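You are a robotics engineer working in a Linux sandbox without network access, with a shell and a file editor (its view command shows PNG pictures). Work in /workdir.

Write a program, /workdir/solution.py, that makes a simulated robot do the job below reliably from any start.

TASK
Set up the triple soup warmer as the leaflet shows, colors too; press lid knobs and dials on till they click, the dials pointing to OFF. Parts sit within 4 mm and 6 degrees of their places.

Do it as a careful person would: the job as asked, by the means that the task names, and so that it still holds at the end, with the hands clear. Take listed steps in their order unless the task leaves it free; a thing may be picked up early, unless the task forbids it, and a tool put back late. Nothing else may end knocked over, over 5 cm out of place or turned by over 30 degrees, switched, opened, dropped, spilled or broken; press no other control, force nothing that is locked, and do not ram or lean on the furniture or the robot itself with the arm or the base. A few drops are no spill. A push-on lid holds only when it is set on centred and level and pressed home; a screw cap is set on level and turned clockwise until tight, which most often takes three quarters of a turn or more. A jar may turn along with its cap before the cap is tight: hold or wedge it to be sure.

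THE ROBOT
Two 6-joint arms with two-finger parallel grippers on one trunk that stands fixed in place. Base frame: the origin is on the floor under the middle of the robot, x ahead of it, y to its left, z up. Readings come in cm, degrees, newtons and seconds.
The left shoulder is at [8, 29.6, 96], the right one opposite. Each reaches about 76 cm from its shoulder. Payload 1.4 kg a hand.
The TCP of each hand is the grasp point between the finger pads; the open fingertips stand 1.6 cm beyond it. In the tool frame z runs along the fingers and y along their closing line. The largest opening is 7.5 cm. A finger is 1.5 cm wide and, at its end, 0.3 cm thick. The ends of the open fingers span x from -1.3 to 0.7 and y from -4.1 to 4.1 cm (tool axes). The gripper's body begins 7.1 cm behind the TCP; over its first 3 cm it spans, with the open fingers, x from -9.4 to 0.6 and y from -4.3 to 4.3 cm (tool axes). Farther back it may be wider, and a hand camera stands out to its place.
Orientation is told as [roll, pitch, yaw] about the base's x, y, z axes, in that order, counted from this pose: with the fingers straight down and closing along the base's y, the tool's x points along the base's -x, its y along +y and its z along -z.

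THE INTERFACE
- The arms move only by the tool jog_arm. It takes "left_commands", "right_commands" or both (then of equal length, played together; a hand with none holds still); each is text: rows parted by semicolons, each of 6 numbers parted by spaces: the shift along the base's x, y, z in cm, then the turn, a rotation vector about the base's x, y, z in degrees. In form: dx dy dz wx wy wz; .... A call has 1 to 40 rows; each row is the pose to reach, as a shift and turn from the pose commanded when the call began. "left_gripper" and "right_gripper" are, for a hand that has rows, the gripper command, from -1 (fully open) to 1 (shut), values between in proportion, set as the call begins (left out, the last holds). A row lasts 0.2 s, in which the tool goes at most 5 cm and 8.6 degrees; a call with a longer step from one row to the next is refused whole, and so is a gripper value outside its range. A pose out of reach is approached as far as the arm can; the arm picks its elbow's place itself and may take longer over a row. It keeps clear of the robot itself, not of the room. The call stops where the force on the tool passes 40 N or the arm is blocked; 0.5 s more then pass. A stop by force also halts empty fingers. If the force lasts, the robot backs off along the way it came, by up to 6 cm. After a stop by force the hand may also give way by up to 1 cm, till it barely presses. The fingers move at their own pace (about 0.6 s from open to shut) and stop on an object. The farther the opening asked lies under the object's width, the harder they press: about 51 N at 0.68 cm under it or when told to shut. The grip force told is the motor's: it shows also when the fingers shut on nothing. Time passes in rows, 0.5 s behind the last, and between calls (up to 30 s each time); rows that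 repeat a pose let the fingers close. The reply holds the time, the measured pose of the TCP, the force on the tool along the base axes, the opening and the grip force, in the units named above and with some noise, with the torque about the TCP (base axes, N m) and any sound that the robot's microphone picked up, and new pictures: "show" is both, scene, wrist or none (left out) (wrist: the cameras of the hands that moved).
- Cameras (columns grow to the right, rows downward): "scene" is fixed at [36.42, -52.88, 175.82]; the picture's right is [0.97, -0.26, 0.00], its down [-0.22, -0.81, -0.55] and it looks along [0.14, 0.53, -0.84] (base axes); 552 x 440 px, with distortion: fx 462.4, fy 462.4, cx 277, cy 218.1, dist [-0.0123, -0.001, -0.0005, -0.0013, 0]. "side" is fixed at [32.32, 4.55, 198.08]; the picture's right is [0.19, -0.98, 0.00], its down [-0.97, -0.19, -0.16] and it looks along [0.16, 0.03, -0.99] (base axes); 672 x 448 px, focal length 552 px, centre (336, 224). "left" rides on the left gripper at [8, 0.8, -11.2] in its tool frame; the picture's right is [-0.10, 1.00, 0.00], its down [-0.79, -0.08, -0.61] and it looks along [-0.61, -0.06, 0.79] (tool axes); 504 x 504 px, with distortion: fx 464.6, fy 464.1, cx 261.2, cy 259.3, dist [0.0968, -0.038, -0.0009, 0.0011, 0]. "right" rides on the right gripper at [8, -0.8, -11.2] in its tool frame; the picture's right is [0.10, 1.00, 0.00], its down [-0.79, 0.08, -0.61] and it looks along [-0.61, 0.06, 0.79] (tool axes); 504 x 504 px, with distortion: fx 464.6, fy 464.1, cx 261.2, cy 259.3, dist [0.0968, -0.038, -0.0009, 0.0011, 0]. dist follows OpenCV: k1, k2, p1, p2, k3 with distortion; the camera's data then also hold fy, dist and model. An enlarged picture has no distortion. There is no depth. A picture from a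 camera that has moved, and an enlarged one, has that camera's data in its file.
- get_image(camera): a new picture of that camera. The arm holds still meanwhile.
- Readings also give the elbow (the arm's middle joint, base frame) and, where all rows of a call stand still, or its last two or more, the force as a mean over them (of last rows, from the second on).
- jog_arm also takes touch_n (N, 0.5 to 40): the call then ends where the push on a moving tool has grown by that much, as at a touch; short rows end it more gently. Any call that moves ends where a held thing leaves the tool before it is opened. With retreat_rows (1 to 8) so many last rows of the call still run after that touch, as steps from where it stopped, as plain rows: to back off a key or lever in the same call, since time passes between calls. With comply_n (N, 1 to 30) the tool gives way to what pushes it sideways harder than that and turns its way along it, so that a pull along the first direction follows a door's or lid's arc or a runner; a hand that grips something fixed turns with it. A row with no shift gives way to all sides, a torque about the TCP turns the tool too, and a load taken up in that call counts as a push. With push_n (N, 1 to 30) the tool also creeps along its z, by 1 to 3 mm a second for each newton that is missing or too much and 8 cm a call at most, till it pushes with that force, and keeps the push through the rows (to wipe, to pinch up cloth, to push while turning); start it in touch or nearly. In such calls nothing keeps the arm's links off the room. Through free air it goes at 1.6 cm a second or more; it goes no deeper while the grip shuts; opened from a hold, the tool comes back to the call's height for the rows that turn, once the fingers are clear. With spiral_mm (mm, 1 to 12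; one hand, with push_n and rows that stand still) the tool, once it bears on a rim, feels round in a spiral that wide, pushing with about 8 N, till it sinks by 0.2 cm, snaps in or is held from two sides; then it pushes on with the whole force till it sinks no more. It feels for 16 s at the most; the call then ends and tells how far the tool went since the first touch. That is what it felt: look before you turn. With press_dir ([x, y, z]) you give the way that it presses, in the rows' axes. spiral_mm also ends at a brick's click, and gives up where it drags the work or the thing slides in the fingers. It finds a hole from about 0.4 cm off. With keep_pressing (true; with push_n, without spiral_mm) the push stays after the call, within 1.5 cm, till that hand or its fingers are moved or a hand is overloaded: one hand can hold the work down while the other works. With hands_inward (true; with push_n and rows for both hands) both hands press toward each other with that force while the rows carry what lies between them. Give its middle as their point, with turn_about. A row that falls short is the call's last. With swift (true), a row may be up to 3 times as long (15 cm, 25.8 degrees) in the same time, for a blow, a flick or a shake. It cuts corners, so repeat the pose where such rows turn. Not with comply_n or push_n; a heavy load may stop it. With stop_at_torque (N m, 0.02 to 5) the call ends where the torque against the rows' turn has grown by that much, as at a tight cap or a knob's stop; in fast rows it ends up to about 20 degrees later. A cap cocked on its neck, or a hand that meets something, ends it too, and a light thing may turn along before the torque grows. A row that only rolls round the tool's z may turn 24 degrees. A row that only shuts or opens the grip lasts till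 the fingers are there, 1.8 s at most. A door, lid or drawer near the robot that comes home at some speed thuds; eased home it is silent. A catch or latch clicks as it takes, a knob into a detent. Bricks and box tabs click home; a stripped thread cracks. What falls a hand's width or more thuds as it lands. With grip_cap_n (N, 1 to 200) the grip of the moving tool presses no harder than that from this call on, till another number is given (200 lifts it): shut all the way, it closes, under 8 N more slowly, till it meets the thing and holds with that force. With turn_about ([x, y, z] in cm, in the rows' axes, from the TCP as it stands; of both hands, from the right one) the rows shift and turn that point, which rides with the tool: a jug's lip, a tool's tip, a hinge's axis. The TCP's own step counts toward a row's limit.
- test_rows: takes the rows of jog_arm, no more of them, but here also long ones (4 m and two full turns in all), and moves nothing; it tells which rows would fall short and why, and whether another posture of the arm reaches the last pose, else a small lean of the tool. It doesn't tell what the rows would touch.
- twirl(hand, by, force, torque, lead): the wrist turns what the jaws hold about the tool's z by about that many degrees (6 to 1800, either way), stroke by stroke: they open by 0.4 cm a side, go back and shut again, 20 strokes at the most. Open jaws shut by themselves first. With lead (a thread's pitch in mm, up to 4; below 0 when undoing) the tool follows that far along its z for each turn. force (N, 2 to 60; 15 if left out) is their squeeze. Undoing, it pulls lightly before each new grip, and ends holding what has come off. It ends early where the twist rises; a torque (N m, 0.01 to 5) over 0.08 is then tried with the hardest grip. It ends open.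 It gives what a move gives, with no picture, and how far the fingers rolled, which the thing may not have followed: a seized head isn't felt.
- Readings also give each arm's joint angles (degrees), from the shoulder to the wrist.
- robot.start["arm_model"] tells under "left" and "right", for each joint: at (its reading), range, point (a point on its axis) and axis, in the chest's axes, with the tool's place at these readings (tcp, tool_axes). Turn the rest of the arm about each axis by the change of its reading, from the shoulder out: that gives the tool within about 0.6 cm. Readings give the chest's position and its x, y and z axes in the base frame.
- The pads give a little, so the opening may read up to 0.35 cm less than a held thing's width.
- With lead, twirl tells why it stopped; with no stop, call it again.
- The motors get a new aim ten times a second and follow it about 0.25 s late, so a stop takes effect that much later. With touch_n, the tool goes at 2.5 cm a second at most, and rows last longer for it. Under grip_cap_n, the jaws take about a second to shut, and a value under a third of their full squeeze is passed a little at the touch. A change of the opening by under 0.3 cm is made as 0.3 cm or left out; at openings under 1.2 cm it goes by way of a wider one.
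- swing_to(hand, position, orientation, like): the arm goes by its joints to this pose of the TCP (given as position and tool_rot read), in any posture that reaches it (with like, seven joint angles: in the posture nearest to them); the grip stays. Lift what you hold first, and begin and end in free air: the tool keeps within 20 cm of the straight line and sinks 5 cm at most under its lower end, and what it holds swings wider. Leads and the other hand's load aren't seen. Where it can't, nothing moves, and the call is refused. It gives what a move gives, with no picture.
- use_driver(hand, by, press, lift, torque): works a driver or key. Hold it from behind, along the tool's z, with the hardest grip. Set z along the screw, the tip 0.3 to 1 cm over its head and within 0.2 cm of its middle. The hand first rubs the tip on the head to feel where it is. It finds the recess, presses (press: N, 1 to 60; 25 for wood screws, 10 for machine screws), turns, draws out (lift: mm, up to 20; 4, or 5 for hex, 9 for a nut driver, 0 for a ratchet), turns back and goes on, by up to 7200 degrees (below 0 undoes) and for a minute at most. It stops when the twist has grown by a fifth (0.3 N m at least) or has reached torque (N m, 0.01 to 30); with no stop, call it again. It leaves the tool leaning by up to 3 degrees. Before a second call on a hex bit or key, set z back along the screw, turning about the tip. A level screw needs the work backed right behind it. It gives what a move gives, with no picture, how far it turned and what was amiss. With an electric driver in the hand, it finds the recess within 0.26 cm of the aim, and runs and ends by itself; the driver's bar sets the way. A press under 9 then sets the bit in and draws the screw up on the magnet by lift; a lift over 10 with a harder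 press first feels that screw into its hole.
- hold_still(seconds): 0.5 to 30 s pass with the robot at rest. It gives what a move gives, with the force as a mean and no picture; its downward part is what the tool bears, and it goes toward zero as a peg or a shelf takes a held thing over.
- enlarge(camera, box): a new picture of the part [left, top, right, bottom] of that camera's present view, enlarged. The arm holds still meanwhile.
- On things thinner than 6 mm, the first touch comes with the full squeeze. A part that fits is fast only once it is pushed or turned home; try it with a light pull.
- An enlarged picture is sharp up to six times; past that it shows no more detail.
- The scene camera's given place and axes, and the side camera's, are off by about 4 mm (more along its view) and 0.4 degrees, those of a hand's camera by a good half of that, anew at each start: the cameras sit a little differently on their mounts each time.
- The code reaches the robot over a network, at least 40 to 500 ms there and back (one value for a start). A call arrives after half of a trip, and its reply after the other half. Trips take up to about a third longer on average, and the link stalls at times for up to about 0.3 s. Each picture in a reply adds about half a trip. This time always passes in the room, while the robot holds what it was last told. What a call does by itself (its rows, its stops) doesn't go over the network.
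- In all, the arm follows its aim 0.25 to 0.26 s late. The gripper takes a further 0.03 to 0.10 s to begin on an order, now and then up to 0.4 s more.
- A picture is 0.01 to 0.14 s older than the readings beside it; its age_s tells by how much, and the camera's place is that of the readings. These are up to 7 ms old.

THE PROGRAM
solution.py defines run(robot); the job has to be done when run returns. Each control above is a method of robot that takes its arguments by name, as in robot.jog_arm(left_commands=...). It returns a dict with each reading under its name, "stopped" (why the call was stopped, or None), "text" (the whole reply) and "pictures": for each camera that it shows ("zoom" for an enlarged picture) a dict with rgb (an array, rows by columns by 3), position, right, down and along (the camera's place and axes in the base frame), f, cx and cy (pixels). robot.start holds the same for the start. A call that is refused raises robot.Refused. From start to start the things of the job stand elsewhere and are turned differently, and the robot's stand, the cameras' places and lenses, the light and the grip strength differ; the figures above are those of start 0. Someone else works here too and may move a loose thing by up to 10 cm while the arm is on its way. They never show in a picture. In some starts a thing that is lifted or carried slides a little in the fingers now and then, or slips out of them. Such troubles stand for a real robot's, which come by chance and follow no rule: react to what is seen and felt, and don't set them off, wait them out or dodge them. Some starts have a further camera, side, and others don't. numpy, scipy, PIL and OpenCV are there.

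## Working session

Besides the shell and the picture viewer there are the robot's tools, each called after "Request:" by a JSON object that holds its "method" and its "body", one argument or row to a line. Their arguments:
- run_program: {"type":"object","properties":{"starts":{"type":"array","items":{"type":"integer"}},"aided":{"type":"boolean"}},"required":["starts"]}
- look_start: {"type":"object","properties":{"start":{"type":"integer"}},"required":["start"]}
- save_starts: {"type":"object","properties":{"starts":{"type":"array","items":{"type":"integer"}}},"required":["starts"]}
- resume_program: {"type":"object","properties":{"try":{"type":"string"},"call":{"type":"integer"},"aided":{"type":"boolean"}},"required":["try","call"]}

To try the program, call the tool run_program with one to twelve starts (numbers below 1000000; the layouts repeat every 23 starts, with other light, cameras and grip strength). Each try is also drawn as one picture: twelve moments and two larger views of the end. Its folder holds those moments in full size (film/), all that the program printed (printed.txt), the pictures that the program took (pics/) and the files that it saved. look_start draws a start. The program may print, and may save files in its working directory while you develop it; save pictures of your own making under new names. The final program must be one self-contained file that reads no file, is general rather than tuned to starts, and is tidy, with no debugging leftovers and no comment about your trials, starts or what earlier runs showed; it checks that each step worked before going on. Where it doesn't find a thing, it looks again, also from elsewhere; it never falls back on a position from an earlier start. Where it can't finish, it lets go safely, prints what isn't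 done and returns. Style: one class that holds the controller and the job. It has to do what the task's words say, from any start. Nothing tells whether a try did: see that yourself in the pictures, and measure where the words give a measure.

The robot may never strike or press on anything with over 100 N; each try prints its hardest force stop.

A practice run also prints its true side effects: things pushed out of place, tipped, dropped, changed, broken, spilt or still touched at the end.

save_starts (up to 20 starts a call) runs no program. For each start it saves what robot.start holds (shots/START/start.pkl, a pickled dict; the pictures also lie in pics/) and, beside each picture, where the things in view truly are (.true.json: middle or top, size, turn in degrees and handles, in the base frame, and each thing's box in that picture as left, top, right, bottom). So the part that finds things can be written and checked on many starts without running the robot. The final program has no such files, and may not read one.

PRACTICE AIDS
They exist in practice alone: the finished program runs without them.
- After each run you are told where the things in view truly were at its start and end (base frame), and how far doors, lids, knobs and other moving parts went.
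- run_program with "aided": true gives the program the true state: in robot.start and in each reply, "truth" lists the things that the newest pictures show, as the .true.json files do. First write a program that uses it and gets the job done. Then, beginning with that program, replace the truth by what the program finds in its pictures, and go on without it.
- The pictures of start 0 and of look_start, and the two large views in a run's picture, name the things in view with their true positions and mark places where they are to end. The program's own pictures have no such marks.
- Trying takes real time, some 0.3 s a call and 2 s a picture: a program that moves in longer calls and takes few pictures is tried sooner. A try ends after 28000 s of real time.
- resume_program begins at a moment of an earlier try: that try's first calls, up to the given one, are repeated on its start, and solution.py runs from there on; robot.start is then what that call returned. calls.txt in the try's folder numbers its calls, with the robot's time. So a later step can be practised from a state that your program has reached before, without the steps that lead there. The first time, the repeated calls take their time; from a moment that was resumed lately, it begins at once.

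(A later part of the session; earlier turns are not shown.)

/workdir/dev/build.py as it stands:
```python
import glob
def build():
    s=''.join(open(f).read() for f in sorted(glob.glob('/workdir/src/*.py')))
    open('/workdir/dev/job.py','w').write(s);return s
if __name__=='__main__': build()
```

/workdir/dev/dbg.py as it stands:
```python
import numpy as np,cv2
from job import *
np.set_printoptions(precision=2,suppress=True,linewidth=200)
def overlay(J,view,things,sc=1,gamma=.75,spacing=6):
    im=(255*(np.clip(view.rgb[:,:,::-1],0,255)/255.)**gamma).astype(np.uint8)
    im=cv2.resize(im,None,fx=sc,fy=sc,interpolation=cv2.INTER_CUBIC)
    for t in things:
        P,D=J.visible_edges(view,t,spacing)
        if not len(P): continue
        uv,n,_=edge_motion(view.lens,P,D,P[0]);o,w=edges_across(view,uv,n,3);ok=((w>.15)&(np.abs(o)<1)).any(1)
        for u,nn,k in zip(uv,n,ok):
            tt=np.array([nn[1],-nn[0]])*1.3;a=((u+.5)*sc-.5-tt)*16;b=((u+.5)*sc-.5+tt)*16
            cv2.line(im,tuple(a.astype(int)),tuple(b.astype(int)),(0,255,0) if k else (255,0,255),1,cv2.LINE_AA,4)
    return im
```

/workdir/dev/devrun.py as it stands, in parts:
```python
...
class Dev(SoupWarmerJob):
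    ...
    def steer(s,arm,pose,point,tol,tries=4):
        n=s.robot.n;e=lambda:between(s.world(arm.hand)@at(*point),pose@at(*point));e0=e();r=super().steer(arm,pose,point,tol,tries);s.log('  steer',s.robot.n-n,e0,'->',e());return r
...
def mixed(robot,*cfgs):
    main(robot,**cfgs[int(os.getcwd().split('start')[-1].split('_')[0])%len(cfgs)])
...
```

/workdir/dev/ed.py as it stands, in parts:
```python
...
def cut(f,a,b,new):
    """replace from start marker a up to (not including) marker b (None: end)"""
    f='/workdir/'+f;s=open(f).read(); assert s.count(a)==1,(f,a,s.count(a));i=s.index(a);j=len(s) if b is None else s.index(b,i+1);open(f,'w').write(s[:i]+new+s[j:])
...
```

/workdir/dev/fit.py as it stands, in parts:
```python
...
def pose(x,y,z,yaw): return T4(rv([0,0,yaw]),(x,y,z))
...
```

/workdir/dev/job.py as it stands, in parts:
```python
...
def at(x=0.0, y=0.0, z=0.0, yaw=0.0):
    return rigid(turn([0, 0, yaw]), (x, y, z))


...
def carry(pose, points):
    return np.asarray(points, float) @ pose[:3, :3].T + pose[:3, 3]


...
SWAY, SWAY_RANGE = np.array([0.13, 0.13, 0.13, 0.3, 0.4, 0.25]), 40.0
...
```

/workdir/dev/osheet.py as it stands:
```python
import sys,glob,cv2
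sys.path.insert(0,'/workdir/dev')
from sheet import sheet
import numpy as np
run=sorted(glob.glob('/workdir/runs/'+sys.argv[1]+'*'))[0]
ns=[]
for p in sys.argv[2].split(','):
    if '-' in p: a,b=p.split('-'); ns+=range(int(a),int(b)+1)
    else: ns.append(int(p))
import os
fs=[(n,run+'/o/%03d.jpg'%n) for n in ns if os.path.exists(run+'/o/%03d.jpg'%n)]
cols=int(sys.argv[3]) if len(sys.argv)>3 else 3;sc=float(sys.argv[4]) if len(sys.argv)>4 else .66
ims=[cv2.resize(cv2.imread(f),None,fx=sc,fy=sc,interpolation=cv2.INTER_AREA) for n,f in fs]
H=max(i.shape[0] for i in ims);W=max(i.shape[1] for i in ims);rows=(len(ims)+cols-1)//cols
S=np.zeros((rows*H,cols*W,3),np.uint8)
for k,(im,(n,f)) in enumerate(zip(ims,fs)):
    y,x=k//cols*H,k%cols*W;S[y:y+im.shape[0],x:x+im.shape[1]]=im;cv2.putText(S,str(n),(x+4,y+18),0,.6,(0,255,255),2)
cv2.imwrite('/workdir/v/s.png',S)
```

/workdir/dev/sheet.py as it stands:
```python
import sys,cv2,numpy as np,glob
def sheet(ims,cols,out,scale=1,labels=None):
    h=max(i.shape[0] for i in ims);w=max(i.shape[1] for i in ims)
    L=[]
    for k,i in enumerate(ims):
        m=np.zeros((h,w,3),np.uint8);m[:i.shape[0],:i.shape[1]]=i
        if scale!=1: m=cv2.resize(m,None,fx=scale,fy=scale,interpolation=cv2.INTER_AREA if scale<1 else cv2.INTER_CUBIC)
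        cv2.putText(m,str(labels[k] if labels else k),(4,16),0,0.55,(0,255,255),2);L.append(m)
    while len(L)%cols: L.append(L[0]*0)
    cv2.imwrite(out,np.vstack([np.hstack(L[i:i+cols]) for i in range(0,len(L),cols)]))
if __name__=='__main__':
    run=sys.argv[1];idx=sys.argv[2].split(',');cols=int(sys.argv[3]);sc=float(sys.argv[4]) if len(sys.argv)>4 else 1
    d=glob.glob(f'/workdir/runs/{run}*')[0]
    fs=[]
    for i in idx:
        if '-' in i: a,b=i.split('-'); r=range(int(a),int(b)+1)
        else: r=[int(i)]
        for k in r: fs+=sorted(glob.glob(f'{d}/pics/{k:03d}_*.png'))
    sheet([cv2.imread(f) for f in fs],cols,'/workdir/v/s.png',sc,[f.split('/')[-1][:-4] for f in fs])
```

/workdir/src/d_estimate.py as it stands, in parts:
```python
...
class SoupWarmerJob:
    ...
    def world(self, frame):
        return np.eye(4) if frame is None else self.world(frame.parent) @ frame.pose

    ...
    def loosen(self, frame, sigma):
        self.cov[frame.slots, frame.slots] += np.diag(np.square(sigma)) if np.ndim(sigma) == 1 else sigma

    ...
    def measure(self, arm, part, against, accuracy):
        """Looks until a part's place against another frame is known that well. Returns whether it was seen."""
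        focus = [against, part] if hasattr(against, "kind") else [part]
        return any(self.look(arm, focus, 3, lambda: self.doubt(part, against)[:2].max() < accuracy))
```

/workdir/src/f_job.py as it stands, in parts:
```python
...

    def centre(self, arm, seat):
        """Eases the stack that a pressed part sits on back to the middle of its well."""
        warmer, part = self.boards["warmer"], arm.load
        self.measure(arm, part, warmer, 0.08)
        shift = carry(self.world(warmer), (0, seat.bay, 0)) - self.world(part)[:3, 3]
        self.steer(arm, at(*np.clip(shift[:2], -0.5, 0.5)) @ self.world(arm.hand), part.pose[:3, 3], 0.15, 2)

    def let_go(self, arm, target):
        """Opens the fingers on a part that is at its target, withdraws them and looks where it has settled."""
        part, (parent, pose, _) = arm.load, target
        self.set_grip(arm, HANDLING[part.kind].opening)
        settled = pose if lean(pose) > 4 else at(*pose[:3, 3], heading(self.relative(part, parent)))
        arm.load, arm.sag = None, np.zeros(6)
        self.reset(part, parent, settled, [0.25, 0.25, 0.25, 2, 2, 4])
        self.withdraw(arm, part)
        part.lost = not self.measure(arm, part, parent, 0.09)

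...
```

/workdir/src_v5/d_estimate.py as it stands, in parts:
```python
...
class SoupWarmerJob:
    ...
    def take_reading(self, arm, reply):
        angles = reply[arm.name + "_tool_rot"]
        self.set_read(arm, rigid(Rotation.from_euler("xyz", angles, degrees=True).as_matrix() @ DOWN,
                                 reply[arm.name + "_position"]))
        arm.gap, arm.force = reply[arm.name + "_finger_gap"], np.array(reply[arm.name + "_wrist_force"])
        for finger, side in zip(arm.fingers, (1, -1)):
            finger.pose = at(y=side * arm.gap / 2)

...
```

```bash
cd /workdir; n=$(grep -n "grip on the lid" runs/031_start109/log.txt | head -1 | cut -d: -f1); sed -n "$((n-8)),$((n+2))p" runs/031_start109/log.txt | cut -c1-190; grep -A9 "PICK lid" runs/031_start109/log.txt | sed -n 11,32p | cut -c1-170; echo; grep -B3 -A7 "heard: snap" runs/031_start112/log.txt | tail -36 | cut -c1-190; grep FINAL runs/031_start112/log.txt | tail -9
```

```text
344 t875 CHECKPOINT lid real 1345 cpu 180 20:49:54
344 t875 PICK lid [62.70 -13.11 74.79 | -0.0 -0.3 0.4] right cost 0.4 tilt 36 az 16->24 drop 0.1 to [ 43.08 -12.06  78.43] RELAY lean 0->0
347 t894   see right re61 wa64 li91 | lid [7.20 6.79 0.79 | -0.0 -0.3 0.2] sd[0.11 0.14 0.01]
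347 t894   steer 0 [ 0.21  0.16 -0.07 -0.19 -0.78 -0.33] -> [ 0.21  0.16 -0.07 -0.19 -0.78 -0.33]
349 t898   see right wa86 li76 | lid [7.20 6.79 0.79 | -0.0 -0.3 0.1] sd[0.11 0.14 0.01]
349 t898   steer 0 [ 0.1   0.02 -0.3   0.04 -0.24  0.07] -> [ 0.1   0.02 -0.3   0.04 -0.24  0.07]
350 t901   grip 0 -> 0.0
351 t902   grip 3.8 -> 3.8
the grip on the lid failed
351 t902 MISHAP in carry_out
352 t905 REVIEW
--
324 t812 PICK lid [48.32 -26.76 74.80 | -0.1 -0.0 0.5] left cost 3.9 tilt 58 az -47->-1 drop 0.1 to [62.88 31.66 85.41] final lean 0->0
328 t836   see left li82 | lid [-7.22 -6.80 0.80 | -0.1 -0.0 0.3] sd[0.14 0.1  0.01]
328 t836   steer 0 [-0.09 -0.21 -0.   -0.01 -0.19 -0.04] -> [-0.09 -0.21 -0.   -0.01 -0.19 -0.04]
330 t839   see left li63 | lid [-7.22 -6.80 0.80 | -0.1 -0.0 0.3] sd[0.14 0.1  0.01]
330 t839   steer 0 [-0.05 -0.04 -0.29 -0.14 -0.14  0.16] -> [-0.05 -0.04 -0.29 -0.14 -0.14  0.16]
331 t842   grip 0 -> 1.68
333 t844   see left li61 | lid [2.80 -0.01 2.51 | -50.9 -113.6 28.0] sd[0.08 0.09 0.05] inhand [2.80 -0.01 2.51 | -50.9 -113.6 28.0]
336 t860   see left re71 re16! wa88 cr70 cr77 li61 | lid [0.22 -0.24 9.70 | -0.1 -0.4 71.6] sd[0.05 0.07 0.03] inhand [2.81 -0.02 2.50 | -50.9 -113.6 28.0]
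338 t865   see left re72 re54 wa72 cr74 cr73 li60 | lid [0.23 -0.13 8.17 | 0.0 0.2 71.9] sd[0.04 0.05 0.02] inhand [2.82 -0.02 2.50 | -50.9 -113.6 28.0]
339 t869   steer 1 [-0.15  0.22 -0.53  0.01 -0.21  0.06] -> [ 0.02 -0.03 -0.12 -0.39 -0.56 -0.32]
--
344 t875 PICK lid [62.70 -13.11 74.79 | -0.0 -0.3 0.4] right cost 0.4 tilt 36 az 16->24 drop 0.1 to [ 43.08 -12.06  78.43] RELAY lean 0->0
347 t894   see right re61 wa64 li91 | lid [7.20 6.79 0.79 | -0.0 -0.3 0.2] sd[0.11 0.14 0.01]
347 t894   steer 0 [ 0.21  0.16 -0.07 -0.19 -0.78 -0.33] -> [ 0.21  0.16 -0.07 -0.19 -0.78 -0.33]
349 t898   see right wa86 li76 | lid [7.20 6.79 0.79 | -0.0 -0.3 0.1] sd[0.11 0.14 0.01]
349 t898   steer 0 [ 0.1   0.02 -0.3   0.04 -0.24  0.07] -> [ 0.1   0.02 -0.3   0.04 -0.24  0.07]
350 t901   grip 0 -> 0.0
351 t902   grip 3.8 -> 3.8
the grip on the lid failed
351 t902 MISHAP in carry_out
352 t905 REVIEW

--
413 t970   steer 2 [ 0.12 -0.01 -0.63 -0.09  0.35  0.19] -> [ 0.08  0.03 -0.19 -0.17  0.25  0.03]
413 t970   lower from [-0.08 -0.03  1.54]
414 t972   lower True off [-0.01  0.06  0.11 -0.02 -0.03 -0.  ] F [-0.1  0.3  0.7]
    TEXT 415 heard: snap
415 t976   push [ -0.  -0. -17.] 6 F [-4.   0.   0.3] off [-0.07 -0.08  0.04]
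416 t976   see left li81 re48 cr63 re65 cr76 li83 wa90 kn75 | knob [-0.10 13.63 10.97 | -0.2 -0.1 44.9] sd[0.04 0.03 0.02] inhand [1.02 0.00 2.12 | -48.2 -134.1 17.5]
417 t980   steer 1 [ 0.1  -0.14  0.    0.    0.    0.  ] -> [-0.07 -0.05 -0.08  0.07  0.43  0.04]
418 t981   grip 4.4 -> 4.41
420 t983   see left re44 re54 cr63 wa96 cr88 li80 li79 kn75 | knob [-0.09 0.06 2.96 | -1.0 -0.7 -8.6] sd[0.08 0.07 0.06]
420 t983 CHECKPOINT knob real 1590 cpu 204 20:53:29
420 t983 PICK knob [51.78 -14.09 74.81 | -0.2 -0.2 0.0] left cost 1.5 tilt 46 az -40->-5 drop 0.1 to [63.83 18.15 87.22] final lean 0->0
--
435 t1024   lower from [-0.02 -0.02  1.18]
437 t1028   push [-0. -0. -4.] 1 F [0.5 0.1 3.7] off [-0.25  0.09 -0.32]
438 t1029   lower True off [-0.13  0.1  -0.18  0.21  0.23 -0.12] F [1.5 0.  0. ]
    TEXT 439 heard: snap
439 t1033   push [ -0.  -0. -17.] 6 F [-1.6 -0.3  0.4] off [-0.16  0.08 -0.07]
440 t1033   see left li76 re34! re57 cu84 cr88 cr79 wa68 kn74 | knob [-0.15 0.14 11.01 | -0.8 -2.1 37.9] sd[0.1  0.11 0.04] inhand [1.19 -0.03 2.06 | -47.4 -129.3 18.2]
441 t1033   see right li81 re37! li79 li81 cr89 cr87 wa77 kn67 | knob [-0.13 0.14 11.00 | -0.7 -2.1 38.0] sd[0.04 0.03 0.02] inhand [1.17 -0.04 2.09 | -47.4 -129.2 18.3]
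442 t1037   steer 1 [ 0.13 -0.16  0.    0.    0.    0.  ] -> [ 0.08 -0.07 -0.03  0.09  0.07 -0.01]
443 t1039   grip 4.4 -> 4.41
445 t1041   see left re58 re68 cu85 cr89 wa93 cr70 li77 kn86 | knob [-0.03 0.04 2.87 | -0.5 -0.5 -8.2] sd[0.08 0.07 0.05]
445 t1041 CHECKPOINT knob real 1694 cpu 215 20:55:28
--
461 t1078   lower from [0.13 0.03 1.24]
462 t1080   lower True off [ 0.01  0.02  0.16  0.21 -0.33  0.01] F [0.7 1.  0.4]
463 t1084   push [ -0.  -0. -17.] 6 F [-4.  -1.8  0. ] off [-0.05 -0.08  0.12]
    TEXT 464 heard: snap
464 t1090   push [ -0.  -0. -23.] 6 F [-4.5 -1.  -0.5] off [-0.02 -0.06  0.08]
465 t1090   see right li67 re72 re59 cr77 li87 cr84 wa65 kn94 | knob [0.12 -13.84 10.95 | 0.2 -0.2 20.4] sd[0.04 0.03 0.02] inhand [1.12 0.01 1.74 | 18.0 -125.8 -9.2]
467 t1095   steer 2 [-0.1   0.33  0.    0.    0.    0.  ] -> [-0.19  0.05 -0.2  -0.48  0.36 -0.17]
468 t1096   grip 4.4 -> 4.41
470 t1098   see right re68 re56 li86 re43! cr95 wa37! li81 kn80 | knob [0.04 0.06 2.83 | 0.4 -0.8 0.6] sd[0.11 0.05 0.05]
471 t1098   see scene wa90 re67 re49 cr92 cu68 li79 li82 kn98 | knob [0.02 0.06 2.82 | 0.0 -0.3 0.8] sd[0.03 0.03 0.02]
471 t1098 REVIEW
FINAL crock cream 0.17 [-0.    0.17] z 1.65 lean 0.2 yaw -29.5
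FINAL crock red 0.15 [-0.04  0.15] z 1.65 lean 0.2 yaw -57.2
FINAL crock green 0.25 [ 0.15 -0.2 ] z 1.66 lean 0.1 yaw -45.0
FINAL lid cream 0.10 [-0.02  0.1 ] z 8.13 lean 0.1 yaw 53.8
FINAL lid red 0.19 [-0.11  0.15] z 8.13 lean 0.1 yaw 46.2
FINAL lid green 0.35 [ 0.13 -0.33] z 8.13 lean 0.1 yaw 19.9
FINAL knob cream 0.09 [0.01 0.08] z 10.97 lean 0.4 yaw 45.2
FINAL knob red 0.19 [-0.11  0.15] z 10.96 lean 0.4 yaw 38.0
FINAL knob green 0.31 [ 0.13 -0.28] z 10.96 lean 0.2 yaw 20.7
```

```bash
cd /workdir; n=$(grep -n "grip on the lid" runs/031_start109/log.txt | head -1 | cut -d: -f1); sed -n "$((n+2)),$((n+90))p" runs/031_start109/log.txt | grep -v "SEATED" | grep -A14 "PICK lid" | head -24 | cut -c1-190; python3 dev/osheet.py 031_start109 347-349 2 0.8
```

```text
365 t910 PICK lid [63.74 -12.80 74.79 | -0.1 -0.1 0.4] right cost 0.7 tilt 40 az 32->24 drop 0.1 to [ 43.04 -12.08  78.4 ] RELAY lean 0->0
367 t940   see right wa45! cr87 li86 li90 | lid [8.25 7.09 0.79 | -0.1 -0.1 1.8] sd[0.11 0.15 0.04]
367 t940   steer 0 [ 0.24 -0.01  0.13  0.13 -0.84  1.68] -> [ 0.24 -0.01  0.13  0.13 -0.84  1.68]
369 t944   see right wa100 cr30! li75 | lid [8.25 7.08 0.79 | -0.1 -0.1 1.8] sd[0.11 0.15 0.04]
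370 t948   steer 1 [ 0.16 -0.05 -0.3   0.01 -0.4   0.18] -> [-0.04  0.07 -0.11  0.32  0.16  0.44]
371 t949   grip 0 -> 1.68
373 t951   see right wa80 li38! cr93 re71 li77 | lid [1.84 0.01 3.20 | 38.4 -135.7 -13.7] sd[0.08 0.06 0.08] inhand [1.84 0.01 3.20 | 38.4 -135.7 -13.7]
375 t961   see right wa78 cr55 re50 re87 kn75 ma52 li84 | lid [-11.81 8.19 3.28 | 0.4 -0.3 -7.7] sd[0.12 0.13 0.04] inhand [1.84 0.01 3.21 | 38.4 -135.6 -13.7]
376 t961   see scene kn75 kn83 ra87 li92 | lid [-11.74 8.19 3.26 | 0.4 -0.4 -7.6] sd[0.11 0.12 0.04] inhand [1.83 0.01 3.22 | 38.4 -135.7 -13.7]
378 t967   see right wa61 re67 cr90 kn69 ma73 kn78 li81 | lid [-11.90 8.17 1.57 | -0.2 0.1 -8.1] sd[0.12 0.13 0.03] inhand [1.84 0.01 3.22 | 38.4 -135.7 -13.8]
378 t967   steer 0 [ 0.   -0.03 -0.32  0.22 -0.11  0.06] -> [ 0.   -0.03 -0.32  0.22 -0.11  0.06]
378 t967   lower from [-0.    0.03  0.72]
379 t971   lower True off [-0.05  0.02  0.01  0.06  0.19  0.2 ] F [0.1 0.1 0. ]
380 t972   grip 3.8 -> 3.77
382 t975   see right wa72 re68 kn80 cr53 kn79 kn83 li90 | lid [-11.96 8.20 0.82 | 0.0 0.1 -8.2] sd[0.11 0.11 0.05]
--
383 t975 PICK lid [43.55 -11.72 74.81 | 0.0 0.0 -8.2] left cost 0.5 tilt 36 az -48->-8 drop 0.1 to [62.8  18.26 85.67] final lean 0->0
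386 t992   see left kn85 kn77 kn79 li88 | lid [-11.93 8.21 0.80 | 0.0 0.1 -8.3] sd[0.1  0.11 0.02]
386 t992   steer 0 [ 0.01 -0.33  0.1  -0.1  -0.58 -0.11] -> [ 0.01 -0.33  0.1  -0.1  -0.58 -0.11]
388 t995   see left kn83 kn67 kn86 li77 | lid [-11.93 8.21 0.80 | 0.0 0.1 -8.3] sd[0.1  0.11 0.02]
390 t1001   steer 2 [ 0.22 -0.2  -0.26 -0.2  -0.45  0.06] -> [ 0.03 -0.07  0.09  0.3   0.22 -0.04]
391 t1002   grip 0 -> 1.68
393 t1004   see left kn80 kn48! li75 | lid [1.81 -0.01 3.11 | -49.3 -135.6 16.6] sd[0.07 0.06 0.07] inhand [1.81 -0.01 3.11 | -49.3 -135.6 16.6]
395 t1015   see left re68 li91 cu82 re49 cr81 wa88 cr84 li71 | lid [0.09 -0.27 9.13 | 0.2 -0.1 79.7] sd[0.04 0.03 0.03] inhand [1.81 -0.01 3.12 | -49.3 -135.6 16.5]
```

View /workdir/v/s.png

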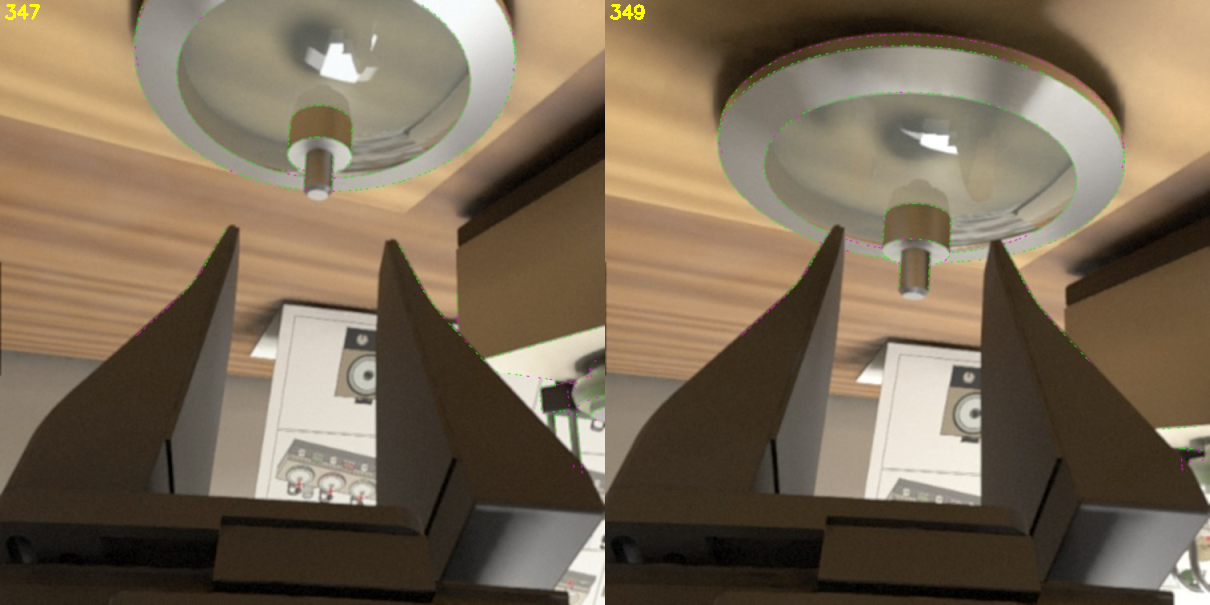

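```bash
cd /workdir/dev; python3 - <<'E'
from ed import *
cut(F,"    def centre(self, arm, seat):","    def let_go(",'''    def centre(self, arm, seat):
        """Eases the stack that a pressed part sits on back to the middle of its well."""
        warmer, part = self.boards["warmer"], arm.load
        for _ in range(3):
            self.loosen(arm.hand, SWAY)
            for below in (seat.below.part, seat.below.part.parent):
                self.loosen(below, [0.15, 0.15, 0, 0, 0, 0])
            self.measure(arm, part, warmer, 0.08)
            shift = (carry(self.world(warmer), (0, seat.bay, 0)) - self.world(part)[:3, 3])[:2]
            if np.linalg.norm(shift) < 0.18:
                return
            self.steer(arm, at(*np.clip(shift, -0.4, 0.4)) @ self.world(arm.hand), part.pose[:3, 3], 0.15, 2)

''')
E
sed -i "s/arm\.force/s.robot.last[arm.name+'_wrist_force']/g" devrun.py; cd ..; grep -n "def centre" -A16 src/f_job.py; grep -n "wrist_force" dev/devrun.py | cut -c1-60; grep -n "def take_reading" -A8 src/d_estimate.py
```

```text
444:    def centre(self, arm, seat):
445-        """Eases the stack that a pressed part sits on back to the middle of its well."""
446-        warmer, part = self.boards["warmer"], arm.load
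447-        for _ in range(3):
448-            self.loosen(arm.hand, SWAY)
449-            for below in (seat.below.part, seat.below.part.parent):
450-                self.loosen(below, [0.15, 0.15, 0, 0, 0, 0])
451-            self.measure(arm, part, warmer, 0.08)
452-            shift = (carry(self.world(warmer), (0, seat.bay, 0)) - self.world(part)[:3, 3])[:2]
453-            if np.linalg.norm(shift) < 0.18:
454-                return
455-            self.steer(arm, at(*np.clip(shift, -0.4, 0.4)) @ self.world(arm.hand), part.pose[:3, 3], 0.15, 2)
456-
457-    def let_go(self, arm, target):
458-        """Opens the fingers on a part that is at its target, withdraws them and looks where it has settled."""
459-        part, (parent, pose, _) = arm.load, target
460-        self.set_grip(arm, HANDLING[part.kind].opening)
64:        finally: s.moves.append(dict(n=s.robot.n,side=arm
68:        r=super().push(arm,pose,forces);s.log('  push',np
70:        s.log('  lower from',s.offset(arm,pose));r=super(
52:    def take_reading(self, arm, reply):
53-        angles = reply[arm.name + "_tool_rot"]
54-        self.set_read(arm, rigid(Rotation.from_euler("xyz", angles, degrees=True).as_matrix() @ DOWN,
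55-                                 reply[arm.name + "_position"]))
56-        arm.gap, arm.posture = reply[arm.name + "_finger_gap"], reply[arm.name + "_joint angles"]
57-        for finger, side in zip(arm.fingers, (1, -1)):
58-            finger.pose = at(y=side * arm.gap / 2)
59-
60-    def set_read(self, arm, pose):
```

```bash
cd /workdir; sed -i "s/s.robot.last\[arm.name+'_wrist_force'\]/np.array(s.robot.last.get(arm.name+'_wrist_force',0))/g" dev/devrun.py; python3 dev/build.py; cat > solution.py <<'F'
import sys
sys.path.insert(0,'/workdir/dev')
import devrun
def run(robot): devrun.mixed(robot,dict(limit=2600),dict(noside=True,limit=2600))
F
python3 -c "import sys;sys.path.insert(0,'dev');import devrun"; python3 dev/t_plan.py "[7]"
```

```text
The warmer is set up.
7 diL26/3 diR38/3 diL36/4 maL20/1 maL26/2 maL34/2 reL56/2 reL58/2 reL60/4 cuL60/5d0.7 crL38/2 crL48/2 crL58/3 liR56/3 liL60/6 li*R38/0 liL40/1 knL40/1 knL46/1 knL50/2 rows 2088 35s
```

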